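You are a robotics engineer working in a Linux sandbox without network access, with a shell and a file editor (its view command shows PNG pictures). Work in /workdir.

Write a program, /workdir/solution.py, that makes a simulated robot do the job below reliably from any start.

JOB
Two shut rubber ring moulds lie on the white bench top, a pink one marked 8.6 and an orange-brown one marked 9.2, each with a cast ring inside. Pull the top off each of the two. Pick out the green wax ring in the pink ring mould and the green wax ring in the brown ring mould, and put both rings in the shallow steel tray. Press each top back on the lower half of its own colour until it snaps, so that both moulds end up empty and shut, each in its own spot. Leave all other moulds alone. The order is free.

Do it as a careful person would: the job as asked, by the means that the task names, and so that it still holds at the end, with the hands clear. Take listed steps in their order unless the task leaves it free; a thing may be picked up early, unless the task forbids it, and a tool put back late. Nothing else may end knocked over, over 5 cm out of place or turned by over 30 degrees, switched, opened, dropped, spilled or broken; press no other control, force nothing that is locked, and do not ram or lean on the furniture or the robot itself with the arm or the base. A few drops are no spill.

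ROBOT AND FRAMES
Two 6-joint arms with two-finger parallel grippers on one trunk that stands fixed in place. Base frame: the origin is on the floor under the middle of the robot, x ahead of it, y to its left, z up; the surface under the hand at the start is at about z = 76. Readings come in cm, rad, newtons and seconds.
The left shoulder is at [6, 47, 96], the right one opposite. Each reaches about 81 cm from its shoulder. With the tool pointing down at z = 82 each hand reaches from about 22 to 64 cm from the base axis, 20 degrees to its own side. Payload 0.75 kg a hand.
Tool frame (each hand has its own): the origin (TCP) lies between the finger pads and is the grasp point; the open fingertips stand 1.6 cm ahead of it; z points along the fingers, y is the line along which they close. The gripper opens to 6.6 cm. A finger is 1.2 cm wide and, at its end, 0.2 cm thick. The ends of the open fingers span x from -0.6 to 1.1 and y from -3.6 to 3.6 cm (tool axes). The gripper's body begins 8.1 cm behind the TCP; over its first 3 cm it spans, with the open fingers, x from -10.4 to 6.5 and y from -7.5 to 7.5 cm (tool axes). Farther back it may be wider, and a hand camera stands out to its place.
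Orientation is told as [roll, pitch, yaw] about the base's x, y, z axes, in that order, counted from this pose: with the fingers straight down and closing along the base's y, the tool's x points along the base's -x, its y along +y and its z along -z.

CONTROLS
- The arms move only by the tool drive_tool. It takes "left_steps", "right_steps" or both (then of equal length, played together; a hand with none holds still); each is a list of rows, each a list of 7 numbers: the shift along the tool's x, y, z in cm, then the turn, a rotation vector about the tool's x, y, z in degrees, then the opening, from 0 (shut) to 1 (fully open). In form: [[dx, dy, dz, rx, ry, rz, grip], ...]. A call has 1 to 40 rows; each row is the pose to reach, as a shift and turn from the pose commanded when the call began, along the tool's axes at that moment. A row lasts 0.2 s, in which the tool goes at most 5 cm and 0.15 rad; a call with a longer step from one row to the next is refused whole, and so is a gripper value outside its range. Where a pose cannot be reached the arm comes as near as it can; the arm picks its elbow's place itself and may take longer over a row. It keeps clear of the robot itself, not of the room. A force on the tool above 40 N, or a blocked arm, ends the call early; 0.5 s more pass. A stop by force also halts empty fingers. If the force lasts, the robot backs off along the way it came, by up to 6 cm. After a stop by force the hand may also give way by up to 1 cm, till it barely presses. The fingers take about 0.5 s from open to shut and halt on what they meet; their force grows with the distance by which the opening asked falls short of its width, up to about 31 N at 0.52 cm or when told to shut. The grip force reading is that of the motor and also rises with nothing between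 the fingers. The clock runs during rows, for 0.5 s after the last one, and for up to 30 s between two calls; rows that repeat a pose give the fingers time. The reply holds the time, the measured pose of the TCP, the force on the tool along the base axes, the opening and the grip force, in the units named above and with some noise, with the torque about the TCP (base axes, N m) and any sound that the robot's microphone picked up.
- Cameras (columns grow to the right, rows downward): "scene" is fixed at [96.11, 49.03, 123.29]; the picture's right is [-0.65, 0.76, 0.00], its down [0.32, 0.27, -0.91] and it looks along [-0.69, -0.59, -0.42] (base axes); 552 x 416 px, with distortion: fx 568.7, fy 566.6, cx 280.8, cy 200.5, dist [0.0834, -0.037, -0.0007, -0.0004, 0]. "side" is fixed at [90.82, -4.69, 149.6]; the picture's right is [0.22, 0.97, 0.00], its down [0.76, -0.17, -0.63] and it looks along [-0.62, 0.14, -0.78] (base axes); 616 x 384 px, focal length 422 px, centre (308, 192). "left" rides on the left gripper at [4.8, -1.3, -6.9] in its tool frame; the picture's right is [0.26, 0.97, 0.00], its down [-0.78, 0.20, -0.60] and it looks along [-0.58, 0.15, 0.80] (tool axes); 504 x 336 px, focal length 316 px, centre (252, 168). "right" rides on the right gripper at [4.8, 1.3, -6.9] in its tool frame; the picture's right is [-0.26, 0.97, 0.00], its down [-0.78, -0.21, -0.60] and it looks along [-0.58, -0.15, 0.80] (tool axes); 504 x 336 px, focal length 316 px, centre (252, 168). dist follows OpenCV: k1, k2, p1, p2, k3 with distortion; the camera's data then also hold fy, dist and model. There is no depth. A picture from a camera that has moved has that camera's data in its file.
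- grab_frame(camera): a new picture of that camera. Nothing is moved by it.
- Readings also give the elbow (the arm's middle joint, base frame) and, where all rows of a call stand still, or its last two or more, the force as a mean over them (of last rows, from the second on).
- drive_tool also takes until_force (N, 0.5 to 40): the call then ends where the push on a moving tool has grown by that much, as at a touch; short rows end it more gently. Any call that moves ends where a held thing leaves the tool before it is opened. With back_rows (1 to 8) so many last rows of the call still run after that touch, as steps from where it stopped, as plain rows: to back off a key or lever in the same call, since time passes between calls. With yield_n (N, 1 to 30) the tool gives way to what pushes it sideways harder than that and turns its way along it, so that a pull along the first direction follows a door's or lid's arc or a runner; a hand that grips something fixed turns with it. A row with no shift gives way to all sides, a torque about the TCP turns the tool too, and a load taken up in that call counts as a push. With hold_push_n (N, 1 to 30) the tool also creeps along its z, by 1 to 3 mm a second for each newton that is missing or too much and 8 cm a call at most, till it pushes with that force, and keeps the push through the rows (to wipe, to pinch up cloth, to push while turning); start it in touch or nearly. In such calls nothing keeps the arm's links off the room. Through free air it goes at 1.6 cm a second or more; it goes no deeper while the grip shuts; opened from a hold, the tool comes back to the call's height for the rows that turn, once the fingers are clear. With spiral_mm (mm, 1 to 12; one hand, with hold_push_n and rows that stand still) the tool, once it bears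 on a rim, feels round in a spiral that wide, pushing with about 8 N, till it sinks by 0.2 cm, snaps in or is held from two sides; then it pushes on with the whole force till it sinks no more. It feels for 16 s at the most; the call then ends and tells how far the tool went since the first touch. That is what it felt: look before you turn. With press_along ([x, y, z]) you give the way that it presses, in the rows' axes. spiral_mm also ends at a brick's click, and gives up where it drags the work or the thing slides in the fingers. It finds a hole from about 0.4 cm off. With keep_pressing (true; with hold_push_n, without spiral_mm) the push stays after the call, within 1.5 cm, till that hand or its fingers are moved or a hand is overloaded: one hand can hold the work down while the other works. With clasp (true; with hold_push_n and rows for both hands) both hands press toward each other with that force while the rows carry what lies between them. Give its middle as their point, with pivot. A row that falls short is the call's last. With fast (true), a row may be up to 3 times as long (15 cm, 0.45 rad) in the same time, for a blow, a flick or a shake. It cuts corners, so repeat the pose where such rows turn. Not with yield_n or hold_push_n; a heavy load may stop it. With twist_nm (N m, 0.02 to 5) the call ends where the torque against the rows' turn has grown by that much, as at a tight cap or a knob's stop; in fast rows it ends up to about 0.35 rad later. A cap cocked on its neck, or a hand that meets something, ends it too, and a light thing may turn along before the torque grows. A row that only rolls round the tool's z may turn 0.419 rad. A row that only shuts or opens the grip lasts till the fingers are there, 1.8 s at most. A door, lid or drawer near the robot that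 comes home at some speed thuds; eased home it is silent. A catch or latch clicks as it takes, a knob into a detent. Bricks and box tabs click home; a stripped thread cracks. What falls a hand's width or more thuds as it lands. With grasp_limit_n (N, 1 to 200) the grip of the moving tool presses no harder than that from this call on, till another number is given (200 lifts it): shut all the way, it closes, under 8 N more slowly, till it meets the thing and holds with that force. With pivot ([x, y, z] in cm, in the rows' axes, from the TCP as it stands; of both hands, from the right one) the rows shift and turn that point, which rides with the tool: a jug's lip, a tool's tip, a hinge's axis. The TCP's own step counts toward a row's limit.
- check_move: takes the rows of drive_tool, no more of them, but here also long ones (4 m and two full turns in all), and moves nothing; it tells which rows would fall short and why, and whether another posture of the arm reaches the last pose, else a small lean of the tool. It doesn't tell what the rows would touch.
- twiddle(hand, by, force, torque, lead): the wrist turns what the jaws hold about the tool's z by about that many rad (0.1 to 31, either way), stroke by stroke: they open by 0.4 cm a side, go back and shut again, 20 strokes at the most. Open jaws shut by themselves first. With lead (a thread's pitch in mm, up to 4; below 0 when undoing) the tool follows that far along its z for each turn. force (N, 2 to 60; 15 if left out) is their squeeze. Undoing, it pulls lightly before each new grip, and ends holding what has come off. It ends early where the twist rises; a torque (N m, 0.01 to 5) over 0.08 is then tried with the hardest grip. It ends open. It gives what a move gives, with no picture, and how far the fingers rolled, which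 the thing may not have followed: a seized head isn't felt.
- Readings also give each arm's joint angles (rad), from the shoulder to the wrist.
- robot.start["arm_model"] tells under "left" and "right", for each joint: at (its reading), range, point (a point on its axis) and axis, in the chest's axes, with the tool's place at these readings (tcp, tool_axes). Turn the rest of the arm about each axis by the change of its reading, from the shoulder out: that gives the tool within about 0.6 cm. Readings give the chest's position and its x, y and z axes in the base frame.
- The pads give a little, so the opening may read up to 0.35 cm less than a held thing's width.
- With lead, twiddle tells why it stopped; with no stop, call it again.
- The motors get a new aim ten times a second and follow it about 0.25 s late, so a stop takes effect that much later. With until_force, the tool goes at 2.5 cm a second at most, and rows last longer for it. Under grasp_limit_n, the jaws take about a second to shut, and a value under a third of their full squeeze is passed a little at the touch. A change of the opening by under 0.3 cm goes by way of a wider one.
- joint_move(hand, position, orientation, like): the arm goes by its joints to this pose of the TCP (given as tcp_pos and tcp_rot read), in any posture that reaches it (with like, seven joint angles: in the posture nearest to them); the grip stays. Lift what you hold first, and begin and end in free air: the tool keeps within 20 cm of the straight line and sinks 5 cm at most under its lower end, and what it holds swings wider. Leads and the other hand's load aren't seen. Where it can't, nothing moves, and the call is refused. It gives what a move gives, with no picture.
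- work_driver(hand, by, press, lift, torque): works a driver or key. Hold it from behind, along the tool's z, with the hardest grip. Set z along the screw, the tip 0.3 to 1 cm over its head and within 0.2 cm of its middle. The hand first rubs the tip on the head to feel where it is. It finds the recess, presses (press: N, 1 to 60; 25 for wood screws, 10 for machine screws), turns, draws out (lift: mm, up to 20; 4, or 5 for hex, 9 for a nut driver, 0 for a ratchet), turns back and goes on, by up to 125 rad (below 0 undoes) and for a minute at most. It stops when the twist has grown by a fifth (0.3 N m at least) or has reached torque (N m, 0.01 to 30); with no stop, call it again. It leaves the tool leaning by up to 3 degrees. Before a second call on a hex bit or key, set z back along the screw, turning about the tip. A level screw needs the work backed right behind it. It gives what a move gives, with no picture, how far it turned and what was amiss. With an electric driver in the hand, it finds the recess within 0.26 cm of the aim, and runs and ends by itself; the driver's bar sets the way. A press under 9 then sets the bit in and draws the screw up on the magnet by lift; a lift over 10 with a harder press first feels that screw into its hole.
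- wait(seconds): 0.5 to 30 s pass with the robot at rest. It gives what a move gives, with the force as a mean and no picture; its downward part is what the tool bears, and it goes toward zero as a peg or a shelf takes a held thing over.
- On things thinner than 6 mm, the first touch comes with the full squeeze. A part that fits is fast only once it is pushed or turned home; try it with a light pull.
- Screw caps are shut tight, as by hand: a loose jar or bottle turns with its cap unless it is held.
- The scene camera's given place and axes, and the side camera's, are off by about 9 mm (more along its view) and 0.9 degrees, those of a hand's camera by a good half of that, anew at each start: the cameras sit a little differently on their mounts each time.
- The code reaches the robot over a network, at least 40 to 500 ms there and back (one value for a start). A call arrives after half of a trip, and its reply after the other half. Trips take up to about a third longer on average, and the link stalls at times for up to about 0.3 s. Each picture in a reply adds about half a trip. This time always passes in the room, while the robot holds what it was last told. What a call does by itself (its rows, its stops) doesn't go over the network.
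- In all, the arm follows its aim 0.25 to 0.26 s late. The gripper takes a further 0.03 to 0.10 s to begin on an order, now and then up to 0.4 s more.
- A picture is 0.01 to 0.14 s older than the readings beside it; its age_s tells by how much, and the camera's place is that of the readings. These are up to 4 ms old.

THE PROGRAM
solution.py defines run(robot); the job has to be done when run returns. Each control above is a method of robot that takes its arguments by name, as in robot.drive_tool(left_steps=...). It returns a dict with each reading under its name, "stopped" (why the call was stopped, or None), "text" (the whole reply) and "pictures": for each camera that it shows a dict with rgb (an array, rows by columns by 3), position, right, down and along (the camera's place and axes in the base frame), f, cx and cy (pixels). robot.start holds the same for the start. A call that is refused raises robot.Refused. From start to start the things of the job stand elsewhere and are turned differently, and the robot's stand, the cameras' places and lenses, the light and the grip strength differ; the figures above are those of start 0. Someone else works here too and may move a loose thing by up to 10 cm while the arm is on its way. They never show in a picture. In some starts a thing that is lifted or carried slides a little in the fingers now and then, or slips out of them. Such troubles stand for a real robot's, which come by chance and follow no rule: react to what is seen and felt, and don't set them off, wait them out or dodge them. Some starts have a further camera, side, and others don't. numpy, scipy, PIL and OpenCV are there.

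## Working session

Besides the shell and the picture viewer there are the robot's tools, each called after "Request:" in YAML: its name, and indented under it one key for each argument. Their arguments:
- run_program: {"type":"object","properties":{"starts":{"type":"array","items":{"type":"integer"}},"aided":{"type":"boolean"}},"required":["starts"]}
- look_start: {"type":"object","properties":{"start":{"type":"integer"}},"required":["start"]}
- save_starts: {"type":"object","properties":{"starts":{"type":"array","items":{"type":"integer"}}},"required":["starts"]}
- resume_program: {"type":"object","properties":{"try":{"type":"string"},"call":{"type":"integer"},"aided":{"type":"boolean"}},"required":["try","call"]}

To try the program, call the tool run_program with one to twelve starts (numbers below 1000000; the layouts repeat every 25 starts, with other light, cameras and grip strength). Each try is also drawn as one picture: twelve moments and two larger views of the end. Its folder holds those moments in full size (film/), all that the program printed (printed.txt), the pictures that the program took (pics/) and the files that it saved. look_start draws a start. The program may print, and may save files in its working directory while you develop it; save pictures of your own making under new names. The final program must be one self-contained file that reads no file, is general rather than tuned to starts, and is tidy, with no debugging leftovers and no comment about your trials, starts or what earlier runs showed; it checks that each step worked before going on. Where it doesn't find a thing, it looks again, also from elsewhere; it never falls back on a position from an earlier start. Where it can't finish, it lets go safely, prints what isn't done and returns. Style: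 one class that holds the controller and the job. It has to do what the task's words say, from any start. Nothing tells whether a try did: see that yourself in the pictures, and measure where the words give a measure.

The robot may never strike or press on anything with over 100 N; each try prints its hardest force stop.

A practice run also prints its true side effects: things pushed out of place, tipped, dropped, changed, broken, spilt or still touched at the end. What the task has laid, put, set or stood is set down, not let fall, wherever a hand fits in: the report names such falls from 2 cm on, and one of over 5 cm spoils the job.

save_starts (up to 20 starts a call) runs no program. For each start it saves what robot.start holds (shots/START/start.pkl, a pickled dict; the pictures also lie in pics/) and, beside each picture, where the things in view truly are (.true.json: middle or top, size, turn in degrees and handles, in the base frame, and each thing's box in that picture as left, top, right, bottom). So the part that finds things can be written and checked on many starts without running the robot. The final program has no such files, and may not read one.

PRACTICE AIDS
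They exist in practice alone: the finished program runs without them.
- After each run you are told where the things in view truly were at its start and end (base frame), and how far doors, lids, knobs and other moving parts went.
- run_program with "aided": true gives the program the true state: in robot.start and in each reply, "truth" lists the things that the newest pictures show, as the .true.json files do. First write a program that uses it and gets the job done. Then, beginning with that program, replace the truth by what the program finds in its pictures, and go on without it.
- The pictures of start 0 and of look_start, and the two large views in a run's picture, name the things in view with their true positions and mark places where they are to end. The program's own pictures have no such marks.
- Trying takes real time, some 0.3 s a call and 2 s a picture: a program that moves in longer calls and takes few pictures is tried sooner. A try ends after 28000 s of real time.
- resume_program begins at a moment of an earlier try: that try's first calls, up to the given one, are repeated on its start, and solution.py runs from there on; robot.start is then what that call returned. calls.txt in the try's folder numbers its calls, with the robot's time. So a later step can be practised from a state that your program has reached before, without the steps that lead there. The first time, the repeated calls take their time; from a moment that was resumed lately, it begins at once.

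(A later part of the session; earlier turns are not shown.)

```bash
cd /workdir; mkdir -p dev view; cat > dev/list.py <<'E'
import json,pickle,numpy as np,cv2
for s in range(25):
    d=json.load(open(f'shots/{s}/pics/000_scene.true.json'))['things']
    st=pickle.load(open(f'shots/{s}/start.pkl','rb'))
    print(s, list(st['pictures']), st['left_tcp_pos'], st['right_tcp_pos'], st['chest position'], st['arm_model']['left']['point'][1], st['pictures']['scene']['position'])
    for t in d:
        if t['name'] in('ring mould','mould top','steel ring tray') and 'centre' in t: print('    ',t['name'],t['centre'],t['size'],t['yaw'],t['foot_top_z'])
    print('     others:',[(t['name'],t['centre'][:2]) for t in d if t['name'] not in('ring mould','mould top','steel ring tray','talc tin lid','bench scale tare button') and 'centre' in t])
E
python3 dev/list.py
cat > dev/mont.py <<'E'
import pickle,numpy as np,cv2,sys
for cam in ['scene','side','left','right']:
  for k,rng in enumerate([range(0,9),range(9,18),range(18,25)]):
    ims=[]
    for s in rng:
        st=pickle.load(open(f'shots/{s}/start.pkl','rb'))
        if cam in st['pictures']: im=st['pictures'][cam]['rgb'][:,:,::-1].copy()
        else: im=np.zeros((300,400,3),np.uint8)
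        sh=im.shape
        im=cv2.resize(im,(560,400)); cv2.putText(im,f'{s} {sh}',(5,20),0,0.7,(0,255,255),2); ims.append(im)
    while len(ims)<9: ims.append(np.zeros_like(ims[0]))
    cv2.imwrite(f'view/m_{cam}_{k}.png',np.vstack([np.hstack(ims[i:i+3]) for i in (0,3,6)]))
E
python3 dev/mont.py
```

```text
0 ['scene', 'right', 'left', 'side'] [35.47, 22.19, 106.55] [34.38, -8.51, 101.28] [-0.01, -0.0, 95.99] [6.0, 47.0, 0.0] [ 96.11  49.03 123.29]
     ring mould [40.0, 14.0, 77.0] [5.0, 6.8, 2.0] -90.0 [76.0, 78.0]
     ring mould [40.0, 0.0, 77.0] [5.0, 6.8, 2.0] 0.0 [76.0, 78.0]
     mould top [40.0, 0.0, 78.5] [5.0, 6.8, 1.6] 0.0 [77.8, 79.3]
     mould top [40.0, 14.0, 78.5] [5.0, 6.8, 1.6] -90.0 [77.8, 79.3]
     steel ring tray [56.7, -0.2, 76.8] [16.0, 11.0, 1.6] 174.0 [76.0, 77.6]
     others: [('talc tin', [54.5, 20.0]), ('bench scale', [62.0, -17.0]), ('rubber stamp', [54.0, -34.0]), ('wax offcut', [65.2, 9.7]), ('wax offcut', [68.1, 22.9])]
1 ['scene', 'right', 'left', 'side'] [31.67, 15.91, 105.32] [34.4, -8.22, 103.2] [0.0, -0.0, 96.0] [6.0, 47.0, 0.0] [ 20.66  72.68 109.69]
     ring mould [40.0, 14.0, 77.0] [5.0, 6.8, 2.0] -90.0 [76.0, 78.0]
     ring mould [40.0, 0.0, 77.0] [5.0, 6.8, 2.0] 0.0 [76.0, 78.0]
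     mould top [40.0, 0.0, 78.5] [5.0, 6.8, 1.6] 0.0 [77.8, 79.3]
     mould top [40.0, 14.0, 78.5] [5.0, 6.8, 1.6] -90.0 [77.8, 79.3]
     steel ring tray [51.9, 3.2, 76.8] [16.0, 11.0, 1.6] 88.0 [76.0, 77.6]
     others: [('wax ring', [40.0, 1.1]), ('talc tin', [54.5, 20.0]), ('power switch', [49.5, 47.2]), ('bench scale', [62.0, -17.0]), ('rubber stamp', [54.0, -34.0]), ('wax offcut', [65.2, 9.7])]
2 ['scene', 'right', 'left', 'side'] [43.83, 29.28, 102.96] [27.38, -9.6, 106.83] [-0.0, -0.0, 96.01] [6.0, 47.0, 0.0] [-22.51  51.97 109.02]
     ring mould [40.0, 14.0, 77.0] [5.0, 6.8, 2.0] -90.0 [76.0, 78.0]
     ring mould [40.0, 0.0, 77.0] [5.0, 6.8, 2.0] 0.0 [76.0, 78.0]
     mould top [40.0, 14.0, 78.5] [5.0, 6.8, 1.6] -90.0 [77.8, 79.3]
     mould top [40.0, 0.0, 78.5] [5.0, 6.8, 1.6] 0.0 [77.8, 79.3]
     steel ring tray [53.5, 4.0, 76.8] [16.0, 11.0, 1.6] -92.0 [76.0, 77.6]
     others: [('talc tin', [54.5, 20.0]), ('scrap wax tub', [70.0, 21.0]), ('wax offcut', [70.2, 18.9]), ('wax offcut', [72.3, 23.3]), ('wax offcut', [65.2, 9.7])]
3 ['scene', 'right', 'left', 'side'] [43.77, 27.23, 101.69] [27.88, -8.04, 107.1] [-0.0, -0.0, 96.0] [6.0, 47.0, 0.0] [ 26.2  -64.07 110.95]
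     ring mould [40.0, 14.0, 77.0] [5.0, 6.8, 2.0] -90.0 [76.0, 78.0]
     ring mould [40.0, 0.0, 77.0] [5.0, 6.8, 2.0] 0.0 [76.0, 78.0]
     mould top [40.0, 14.0, 78.5] [5.0, 6.8, 1.6] -90.0 [77.8, 79.3]
     mould top [40.0, 0.0, 78.5] [5.0, 6.8, 1.6] 0.0 [77.8, 79.3]
     steel ring tray [54.9, 1.7, 76.8] [16.0, 11.0, 1.6] -98.0 [76.0, 77.6]
     others: [('emergency stop', [50.5, 46.3]), ('talc tin', [54.5, 20.0]), ('scrap wax tub', [70.0, 21.0]), ('wax offcut', [70.2, 18.9]), ('wax offcut', [65.2, 9.7]), ('wax offcut', [72.3, 23.3]), ('ring size mandrel', [72.0, 2.0])]
4 ['scene', 'right', 'left', 'side'] [36.47, 27.32, 108.01] [34.35, -8.34, 99.35] [-0.0, -0.0, 95.98] [6.0, 47.0, 0.0] [ -3.3   67.47 118.29]
     ring mould [40.0, 14.0, 77.0] [5.0, 6.8, 2.0] -90.0 [76.0, 78.0]
     ring mould [40.0, 0.0, 77.0] [5.0, 6.8, 2.0] 0.0 [76.0, 78.0]
     mould top [40.0, 0.0, 78.5] [5.0, 6.8, 1.6] 0.0 [77.8, 79.3]
     mould top [40.0, 14.0, 78.5] [5.0, 6.8, 1.6] -90.0 [77.8, 79.3]
     steel ring tray [54.0, 3.8, 76.8] [16.0, 11.0, 1.6] -83.0 [76.0, 77.6]
     others: [('power switch', [49.5, 47.2]), ('bench scale', [62.0, -17.0]), ('talc tin', [54.5, 20.0]), ('rubber stamp', [54.0, -34.0]), ('third program key', [57.8, 56.1]), ('wax offcut', [65.2, 9.7]), ('ring size mandrel', [72.0, 2.0])]
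5 ['scene', 'right', 'left', 'side'] [43.2, 23.85, 99.46] [34.06, -9.61, 101.45] [-0.0, -0.01, 95.99] [6.0, 47.0, 0.0] [ 57.52 -92.99 134.06]
     ring mould [40.0, 14.0, 77.0] [5.0, 6.8, 2.0] -90.0 [76.0, 78.0]
     ring mould [40.0, 0.0, 77.0] [5.0, 6.8, 2.0] 0.0 [76.0, 78.0]
     mould top [40.0, 14.0, 78.5] [5.0, 6.8, 1.6] -90.0 [77.8, 79.3]
     mould top [40.0, 0.0, 78.5] [5.0, 6.8, 1.6] 0.0 [77.8, 79.3]
     steel ring tray [54.0, 3.4, 76.8] [16.0, 11.0, 1.6] -104.0 [76.0, 77.6]
     others: [('talc tin', [54.5, 20.0]), ('scrap wax tub', [70.0, 21.0]), ('wax offcut', [65.2, 9.7]), ('wax offcut', [72.3, 23.3]), ('bench scale', [62.0, -17.0]), ('rubber stamp', [54.0, -34.0]), ('ring size mandrel', [72.0, 2.0])]
6 ['scene', 'right', 'left', 'side'] [32.49, 14.19, 103.65] [26.35, -12.05, 108.39] [0.01, -0.01, 95.98] [6.0, 47.0, 0.0] [ 18.97 -68.05 112.29]
     ring mould [40.0, 9.0, 77.0] [5.0, 6.8, 2.0] -90.0 [76.0, 78.0]
     ring mould [40.0, -5.0, 77.0] [5.0, 6.8, 2.0] 0.0 [76.0, 78.0]
     mould top [40.0, 9.0, 78.5] [5.0, 6.8, 1.6] -90.0 [77.8, 79.3]
     mould top [40.0, -5.0, 78.5] [5.0, 6.8, 1.6] 0.0 [77.8, 79.3]
     steel ring tray [52.6, -2.2, 76.8] [16.0, 11.0, 1.6] 85.0 [76.0, 77.6]
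     others: [('emergency stop', [50.5, 41.3]), ('power switch', [49.5, 42.2]), ('talc tin', [54.5, 15.0]), ('zero key', [54.3, 46.3]), ('wax offcut', [65.2, 4.7])]
7 ['scene', 'right', 'left', 'side'] [39.54, 20.05, 98.21] [33.82, -10.38, 100.62] [-0.0, -0.0, 96.0] [6.0, 47.0, 0.0] [101.79  38.66 110.38]
     ring mould [40.0, 14.0, 77.0] [5.0, 6.8, 2.0] -90.0 [76.0, 78.0]
     ring mould [40.0, 0.0, 77.0] [5.0, 6.8, 2.0] 0.0 [76.0, 78.0]
     mould top [40.0, 14.0, 78.5] [5.0, 6.8, 1.6] -90.0 [77.8, 79.3]
     mould top [40.0, 0.0, 78.5] [5.0, 6.8, 1.6] 0.0 [77.8, 79.3]
     steel ring tray [52.7, 2.9, 76.8] [16.0, 11.0, 1.6] 68.0 [76.0, 77.6]
     others: [('wax ring', [41.1, 14.0]), ('talc tin', [54.5, 20.0]), ('wax offcut', [65.2, 9.7]), ('wax offcut', [68.1, 22.9]), ('scrap wax tub', [70.0, 21.0]), ('wax offcut', [70.2, 18.9]), ('bench scale', [62.0, -17.0]), ('rubber stamp', [54.0, -34.0])]
8 ['scene', 'right', 'left', 'side'] [34.69, 23.51, 106.63] [33.83, -10.33, 100.37] [0.0, 0.01, 95.99] [6.0, 47.0, 0.0] [ 96.02  45.62 118.36]
     ring mould [40.0, 14.0, 77.0] [5.0, 6.8, 2.0] -90.0 [76.0, 78.0]
     ring mould [40.0, 0.0, 77.0] [5.0, 6.8, 2.0] 0.0 [76.0, 78.0]
     mould top [40.0, 0.0, 78.5] [5.0, 6.8, 1.6] 0.0 [77.8, 79.3]
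     mould top [40.0, 14.0, 78.5] [5.0, 6.8, 1.6] -90.0 [77.8, 79.3]
     steel ring tray [52.8, 2.1, 76.8] [16.0, 11.0, 1.6] -177.0 [76.0, 77.6]
     others: [('emergency stop', [50.5, 46.3]), ('power switch', [49.5, 47.2]), ('talc tin', [54.5, 20.0]), ('bench scale', [62.0, -17.0]), ('rubber stamp', [54.0, -34.0]), ('wax offcut', [65.2, 9.7]), ('wax offcut', [68.1, 22.9])]
9 ['scene', 'right', 'left', 'side'] [36.27, 20.95, 102.61] [27.59, -8.9, 105.53] [-0.02, 0.0, 95.99] [6.0, 47.0, 0.0] [ 93.4   49.58 119.03]
     ring mould [40.0, 9.0, 77.0] [5.0, 6.8, 2.0] -90.0 [76.0, 78.0]
     ring mould [40.0, -5.0, 77.0] [5.0, 6.8, 2.0] 0.0 [76.0, 78.0]
     mould top [40.0, 9.0, 78.5] [5.0, 6.8, 1.6] -90.0 [77.8, 79.3]
     mould top [40.0, -5.0, 78.5] [5.0, 6.8, 1.6] 0.0 [77.8, 79.3]
     steel ring tray [53.2, 0.5, 76.8] [16.0, 11.0, 1.6] -5.0 [76.0, 77.6]
     others: [('power switch', [49.5, 42.2]), ('zero key', [54.3, 46.3]), ('talc tin', [54.5, 15.0]), ('third program key', [57.8, 51.1]), ('wax offcut', [68.1, 17.9]), ('scrap wax tub', [70.0, 16.0]), ('wax offcut', [65.2, 4.7]), ('wax offcut', [70.2, 13.9])]
10 ['scene', 'right', 'left', 'side'] [37.03, 19.54, 101.72] [27.51, -9.09, 105.4] [0.02, -0.02, 96.01] [6.0, 47.0, 0.0] [ 42.89 -66.47 122.14]
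     ring mould [40.0, 9.0, 77.0] [5.0, 6.8, 2.0] -90.0 [76.0, 78.0]
     ring mould [40.0, -5.0, 77.0] [5.0, 6.8, 2.0] 0.0 [76.0, 78.0]
     mould top [40.0, 9.0, 78.5] [5.0, 6.8, 1.6] -90.0 [77.8, 79.3]
     mould top [40.0, -5.0, 78.5] [5.0, 6.8, 1.6] 0.0 [77.8, 79.3]
     steel ring tray [53.1, -5.8, 76.8] [16.0, 11.0, 1.6] 2.0 [76.0, 77.6]
     others: [('emergency stop', [50.5, 41.3]), ('power switch', [49.5, 42.2]), ('talc tin', [54.5, 15.0]), ('scrap wax tub', [70.0, 16.0]), ('wax offcut', [65.2, 4.7]), ('wax offcut', [72.3, 18.3])]
11 ['scene', 'right', 'left', 'side'] [36.78, 19.92, 102.59] [33.75, -10.7, 98.43] [-0.0, 0.01, 95.99] [6.0, 47.0, 0.0] [ 99.35  46.26 116.41]
     ring mould [40.0, 14.0, 77.0] [5.0, 6.8, 2.0] -90.0 [76.0, 78.0]
     ring mould [40.0, 0.0, 77.0] [5.0, 6.8, 2.0] 0.0 [76.0, 78.0]
     mould top [40.0, 0.0, 78.5] [5.0, 6.8, 1.6] 0.0 [77.8, 79.3]
     mould top [40.0, 14.0, 78.5] [5.0, 6.8, 1.6] -90.0 [77.8, 79.3]
     steel ring tray [56.3, -0.5, 76.8] [16.0, 11.0, 1.6] 8.0 [76.0, 77.6]
     others: [('talc tin', [54.5, 20.0]), ('bench scale', [62.0, -17.0]), ('rubber stamp', [54.0, -34.0]), ('wax offcut', [65.2, 9.7]), ('scrap wax tub', [70.0, 21.0]), ('wax offcut', [70.2, 18.9]), ('wax offcut', [72.3, 23.3]), ('ring size mandrel', [72.0, 2.0])]
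12 ['scene', 'right', 'left', 'side'] [36.03, 21.31, 104.53] [34.39, -8.37, 100.0] [0.01, -0.01, 95.99] [6.0, 47.0, 0.0] [ 95.7   40.96 122.47]
     ring mould [40.0, 14.0, 77.0] [5.0, 6.8, 2.0] -90.0 [76.0, 78.0]
     ring mould [40.0, 0.0, 77.0] [5.0, 6.8, 2.0] 0.0 [76.0, 78.0]
     mould top [40.0, 0.0, 78.5] [5.0, 6.8, 1.6] 0.0 [77.8, 79.3]
     mould top [40.0, 14.0, 78.5] [5.0, 6.8, 1.6] -90.0 [77.8, 79.3]
     steel ring tray [52.5, 3.6, 76.8] [16.0, 11.0, 1.6] -106.0 [76.0, 77.6]
     others: [('talc tin', [54.5, 20.0]), ('heat key', [54.7, 51.0]), ('bench scale', [62.0, -17.0]), ('rubber stamp', [54.0, -34.0]), ('wax offcut', [65.2, 9.7]), ('wax offcut', [68.1, 22.9]), ('scrap wax tub', [70.0, 21.0]), ('wax offcut', [70.2, 18.9])]
13 ['scene', 'right', 'left', 'side'] [44.03, 32.86, 98.71] [27.75, -8.5, 105.8] [0.02, -0.01, 96.0] [6.0, 47.0, 0.0] [ 67.88 -90.6  129.96]
     ring mould [40.0, 14.0, 77.0] [5.0, 6.8, 2.0] -90.0 [76.0, 78.0]
     ring mould [40.0, 0.0, 77.0] [5.0, 6.8, 2.0] 0.0 [76.0, 78.0]
     mould top [40.0, 14.0, 78.5] [5.0, 6.8, 1.6] -90.0 [77.8, 79.3]
     mould top [40.0, 0.0, 78.5] [5.0, 6.8, 1.6] 0.0 [77.8, 79.3]
     steel ring tray [53.2, 2.3, 76.8] [16.0, 11.0, 1.6] 71.0 [76.0, 77.6]
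     mould top [64.4, 63.7, 78.6] [5.1, 6.8, 1.8] -79.0 [77.8, 79.5]
     ring mould [64.4, 63.7, 77.0] [5.1, 6.8, 2.0] -79.0 [76.0, 78.0]
     others: [('talc tin', [54.5, 20.0]), ('scrap wax tub', [70.0, 21.0]), ('wax offcut', [72.3, 23.3]), ('wax offcut', [65.2, 9.7]), ('talc pouch', [32.4, 70.4])]
14 ['scene', 'right', 'left', 'side'] [38.12, 17.15, 98.53] [26.09, -12.69, 108.06] [0.0, -0.0, 96.0] [6.0, 47.0, 0.0] [ 37.2  -66.79 116.04]
     ring mould [45.0, 9.0, 77.0] [5.0, 6.8, 2.0] -90.0 [76.0, 78.0]
     ring mould [45.0, -5.0, 77.0] [5.0, 6.8, 2.0] 0.0 [76.0, 78.0]
     mould top [45.0, 9.0, 78.5] [5.0, 6.8, 1.6] -90.0 [77.8, 79.3]
     mould top [45.0, -5.0, 78.5] [5.0, 6.8, 1.6] 0.0 [77.8, 79.3]
     steel ring tray [55.8, -0.8, 76.8] [16.0, 11.0, 1.6] 90.0 [76.0, 77.6]
     others: [('wax ring', [45.0, -3.9]), ('talc tin', [59.5, 15.0]), ('emergency stop', [55.5, 41.3]), ('wax offcut', [70.2, 4.7]), ('scrap wax tub', [75.0, 16.0])]
15 ['scene', 'right', 'left', 'side'] [32.99, 12.95, 100.8] [39.37, -14.0, 96.17] [-0.0, 0.01, 96.02] [6.0, 47.0, 0.0] [ 39.83  72.06 111.82]
     ring mould [40.0, 9.0, 77.0] [5.0, 6.8, 2.0] -90.0 [76.0, 78.0]
     ring mould [40.0, -5.0, 77.0] [5.0, 6.8, 2.0] 0.0 [76.0, 78.0]
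     mould top [40.0, -5.0, 78.5] [5.0, 6.8, 1.6] 0.0 [77.8, 79.3]
     mould top [40.0, 9.0, 78.5] [5.0, 6.8, 1.6] -90.0 [77.8, 79.3]
     steel ring tray [53.2, -2.2, 76.8] [16.0, 11.0, 1.6] 63.0 [76.0, 77.6]
     others: [('wax ring', [40.0, -3.9]), ('bench scale', [62.0, -22.0]), ('talc tin', [54.5, 15.0]), ('emergency stop', [50.5, 41.3]), ('power switch', [49.5, 42.2]), ('rubber stamp', [54.0, -39.0]), ('wax offcut', [65.2, 4.7]), ('ring size mandrel', [72.0, -3.0])]
16 ['scene', 'right', 'left', 'side'] [31.13, 16.94, 108.96] [33.9, -10.24, 100.55] [0.01, 0.0, 95.99] [6.0, 47.0, 0.0] [ 95.05 -42.87 107.11]
     ring mould [40.0, 14.0, 77.0] [5.0, 6.8, 2.0] -90.0 [76.0, 78.0]
     ring mould [40.0, 0.0, 77.0] [5.0, 6.8, 2.0] 0.0 [76.0, 78.0]
     mould top [40.0, 0.0, 78.5] [5.0, 6.8, 1.6] 0.0 [77.8, 79.3]
     mould top [40.0, 14.0, 78.5] [5.0, 6.8, 1.6] -90.0 [77.8, 79.3]
     steel ring tray [56.1, 1.1, 76.8] [16.0, 11.0, 1.6] 93.0 [76.0, 77.6]
     others: [('bench scale', [62.0, -17.0]), ('rubber stamp', [54.0, -34.0]), ('talc tin', [54.5, 20.0]), ('zero key', [54.3, 51.3]), ('wax offcut', [65.2, 9.7])]
17 ['scene', 'right', 'left', 'side'] [36.62, 26.74, 104.25] [28.33, -6.09, 105.96] [0.0, 0.01, 95.99] [6.0, 47.0, 0.0] [ 86.32 -45.55 113.79]
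     ring mould [40.0, 14.0, 77.0] [5.0, 6.8, 2.0] -90.0 [76.0, 78.0]
     ring mould [40.0, 0.0, 77.0] [5.0, 6.8, 2.0] 0.0 [76.0, 78.0]
     mould top [40.0, 14.0, 78.5] [5.0, 6.8, 1.6] -90.0 [77.8, 79.3]
     mould top [40.0, 0.0, 78.5] [5.0, 6.8, 1.6] 0.0 [77.8, 79.3]
     steel ring tray [53.9, 3.0, 76.8] [16.0, 11.0, 1.6] -74.0 [76.0, 77.6]
     others: [('power switch', [49.5, 47.2]), ('zero key', [54.3, 51.3]), ('talc tin', [54.5, 20.0]), ('third program key', [57.8, 56.1]), ('second program key', [59.8, 58.3]), ('scrap wax tub', [70.0, 21.0]), ('wax offcut', [65.2, 9.7])]
18 ['scene', 'right', 'left', 'side'] [31.46, 16.34, 109.16] [34.93, -5.75, 102.19] [0.02, -0.0, 96.02] [6.0, 47.0, 0.0] [ 96.81  48.84 104.83]
     ring mould [40.0, 14.0, 77.0] [5.0, 6.8, 2.0] -90.0 [76.0, 78.0]
     ring mould [40.0, 0.0, 77.0] [5.0, 6.8, 2.0] 0.0 [76.0, 78.0]
     mould top [40.0, 0.0, 78.5] [5.0, 6.8, 1.6] 0.0 [77.8, 79.3]
     mould top [40.0, 14.0, 78.5] [5.0, 6.8, 1.6] -90.0 [77.8, 79.3]
     steel ring tray [53.5, 3.7, 76.8] [16.0, 11.0, 1.6] -105.0 [76.0, 77.6]
     others: [('wax ring', [41.1, 14.0]), ('bench scale', [62.0, -17.0]), ('power switch', [49.5, 47.2]), ('talc tin', [54.5, 20.0]), ('rubber stamp', [54.0, -34.0]), ('wax offcut', [65.2, 9.7]), ('ring size mandrel', [72.0, 2.0]), ('zero key', [54.3, 51.3])]
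19 ['scene', 'right', 'left', 'side'] [35.98, 21.4, 102.58] [27.41, -9.37, 106.53] [0.01, -0.0, 96.0] [6.0, 47.0, 0.0] [-17.58  50.55 113.73]
     ring mould [40.0, 14.0, 77.0] [5.0, 6.8, 2.0] -90.0 [76.0, 78.0]
     ring mould [40.0, 0.0, 77.0] [5.0, 6.8, 2.0] 0.0 [76.0, 78.0]
     mould top [40.0, 14.0, 78.5] [5.0, 6.8, 1.6] -90.0 [77.8, 79.3]
     mould top [40.0, 0.0, 78.5] [5.0, 6.8, 1.6] 0.0 [77.8, 79.3]
     steel ring tray [54.3, 4.0, 76.8] [16.0, 11.0, 1.6] -92.0 [76.0, 77.6]
     others: [('talc tin', [54.5, 20.0]), ('wax offcut', [65.2, 9.7]), ('scrap wax tub', [70.0, 21.0]), ('wax offcut', [72.3, 23.3])]
20 ['scene', 'right', 'left', 'side'] [36.27, 20.88, 104.48] [27.15, -10.31, 106.45] [0.0, 0.01, 96.01] [6.0, 47.0, 0.0] [ 84.43 -50.58 108.52]
     ring mould [40.0, 14.0, 77.0] [5.0, 6.8, 2.0] -90.0 [76.0, 78.0]
     ring mould [40.0, 0.0, 77.0] [5.0, 6.8, 2.0] 0.0 [76.0, 78.0]
     mould top [40.0, 14.0, 78.5] [5.0, 6.8, 1.6] -90.0 [77.8, 79.3]
     mould top [40.0, 0.0, 78.5] [5.0, 6.8, 1.6] 0.0 [77.8, 79.3]
     steel ring tray [53.7, 1.9, 76.8] [16.0, 11.0, 1.6] -81.0 [76.0, 77.6]
     others: [('talc tin', [54.5, 20.0]), ('wax offcut', [65.2, 9.7]), ('scrap wax tub', [70.0, 21.0])]
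21 ['scene', 'right', 'left', 'side'] [32.7, 13.65, 104.07] [32.99, -12.86, 100.05] [-0.01, -0.0, 96.01] [6.0, 47.0, 0.0] [ 26.52 -69.94 107.24]
     ring mould [40.0, 9.0, 77.0] [5.0, 6.8, 2.0] -90.0 [76.0, 78.0]
     ring mould [40.0, -5.0, 77.0] [5.0, 6.8, 2.0] 0.0 [76.0, 78.0]
     mould top [40.0, -5.0, 78.5] [5.0, 6.8, 1.6] 0.0 [77.8, 79.3]
     mould top [40.0, 9.0, 78.5] [5.0, 6.8, 1.6] -90.0 [77.8, 79.3]
     steel ring tray [50.9, -1.2, 76.8] [16.0, 11.0, 1.6] 91.0 [76.0, 77.6]
     others: [('emergency stop', [50.5, 41.3]), ('power switch', [49.5, 42.2]), ('talc tin', [54.5, 15.0]), ('bench scale', [62.0, -22.0]), ('rubber stamp', [54.0, -39.0]), ('zero key', [54.3, 46.3]), ('wax offcut', [65.2, 4.7]), ('wax offcut', [68.1, 17.9])]
22 ['scene', 'right', 'left', 'side'] [31.48, 16.3, 106.36] [33.74, -10.87, 102.7] [-0.0, 0.0, 96.0] [6.0, 47.0, 0.0] [-13.95  47.91 118.07]
     ring mould [40.0, 14.0, 77.0] [5.0, 6.8, 2.0] -90.0 [76.0, 78.0]
     ring mould [40.0, 0.0, 77.0] [5.0, 6.8, 2.0] 0.0 [76.0, 78.0]
     mould top [40.0, 0.0, 78.5] [5.0, 6.8, 1.6] 0.0 [77.8, 79.3]
     mould top [40.0, 14.0, 78.5] [5.0, 6.8, 1.6] -90.0 [77.8, 79.3]
     steel ring tray [53.0, 4.2, 76.8] [16.0, 11.0, 1.6] -92.0 [76.0, 77.6]
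     others: [('talc tin', [54.5, 20.0]), ('bench scale', [62.0, -17.0]), ('rubber stamp', [54.0, -34.0]), ('heat key', [54.7, 51.0])]
23 ['scene', 'right', 'left', 'side'] [31.5, 16.12, 104.87] [27.08, -10.35, 105.95] [-0.02, 0.01, 96.01] [6.0, 47.0, 0.0] [ 95.59 -37.99 115.81]
     ring mould [40.0, 14.0, 77.0] [5.0, 6.8, 2.0] -90.0 [76.0, 78.0]
     ring mould [40.0, 0.0, 77.0] [5.0, 6.8, 2.0] 0.0 [76.0, 78.0]
     mould top [40.0, 14.0, 78.5] [5.0, 6.8, 1.6] -90.0 [77.8, 79.3]
     mould top [40.0, 0.0, 78.5] [5.0, 6.8, 1.6] 0.0 [77.8, 79.3]
     steel ring tray [55.1, 1.8, 76.8] [16.0, 11.0, 1.6] 82.0 [76.0, 77.6]
     others: [('talc tin', [54.5, 20.0]), ('power switch', [49.5, 47.2]), ('wax offcut', [65.2, 9.7])]
24 ['scene', 'right', 'left', 'side'] [42.38, 24.76, 98.38] [34.12, -9.44, 101.42] [-0.0, -0.0, 96.01] [6.0, 47.0, 0.0] [-15.13  54.9  117.66]
     ring mould [40.0, 14.0, 77.0] [5.0, 6.8, 2.0] -90.0 [76.0, 78.0]
     ring mould [40.0, 0.0, 77.0] [5.0, 6.8, 2.0] 0.0 [76.0, 78.0]
     mould top [40.0, 14.0, 78.5] [5.0, 6.8, 1.6] -90.0 [77.8, 79.3]
     mould top [40.0, 0.0, 78.5] [5.0, 6.8, 1.6] 0.0 [77.8, 79.3]
     steel ring tray [53.9, 2.4, 76.8] [16.0, 11.0, 1.6] 79.0 [76.0, 77.6]
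     others: [('talc tin', [54.5, 20.0]), ('wax offcut', [68.1, 22.9]), ('scrap wax tub', [70.0, 21.0]), ('wax offcut', [65.2, 9.7]), ('wax offcut', [70.2, 18.9]), ('wax offcut', [72.3, 23.3]), ('bench scale', [62.0, -17.0]), ('rubber stamp', [54.0, -34.0])]
```

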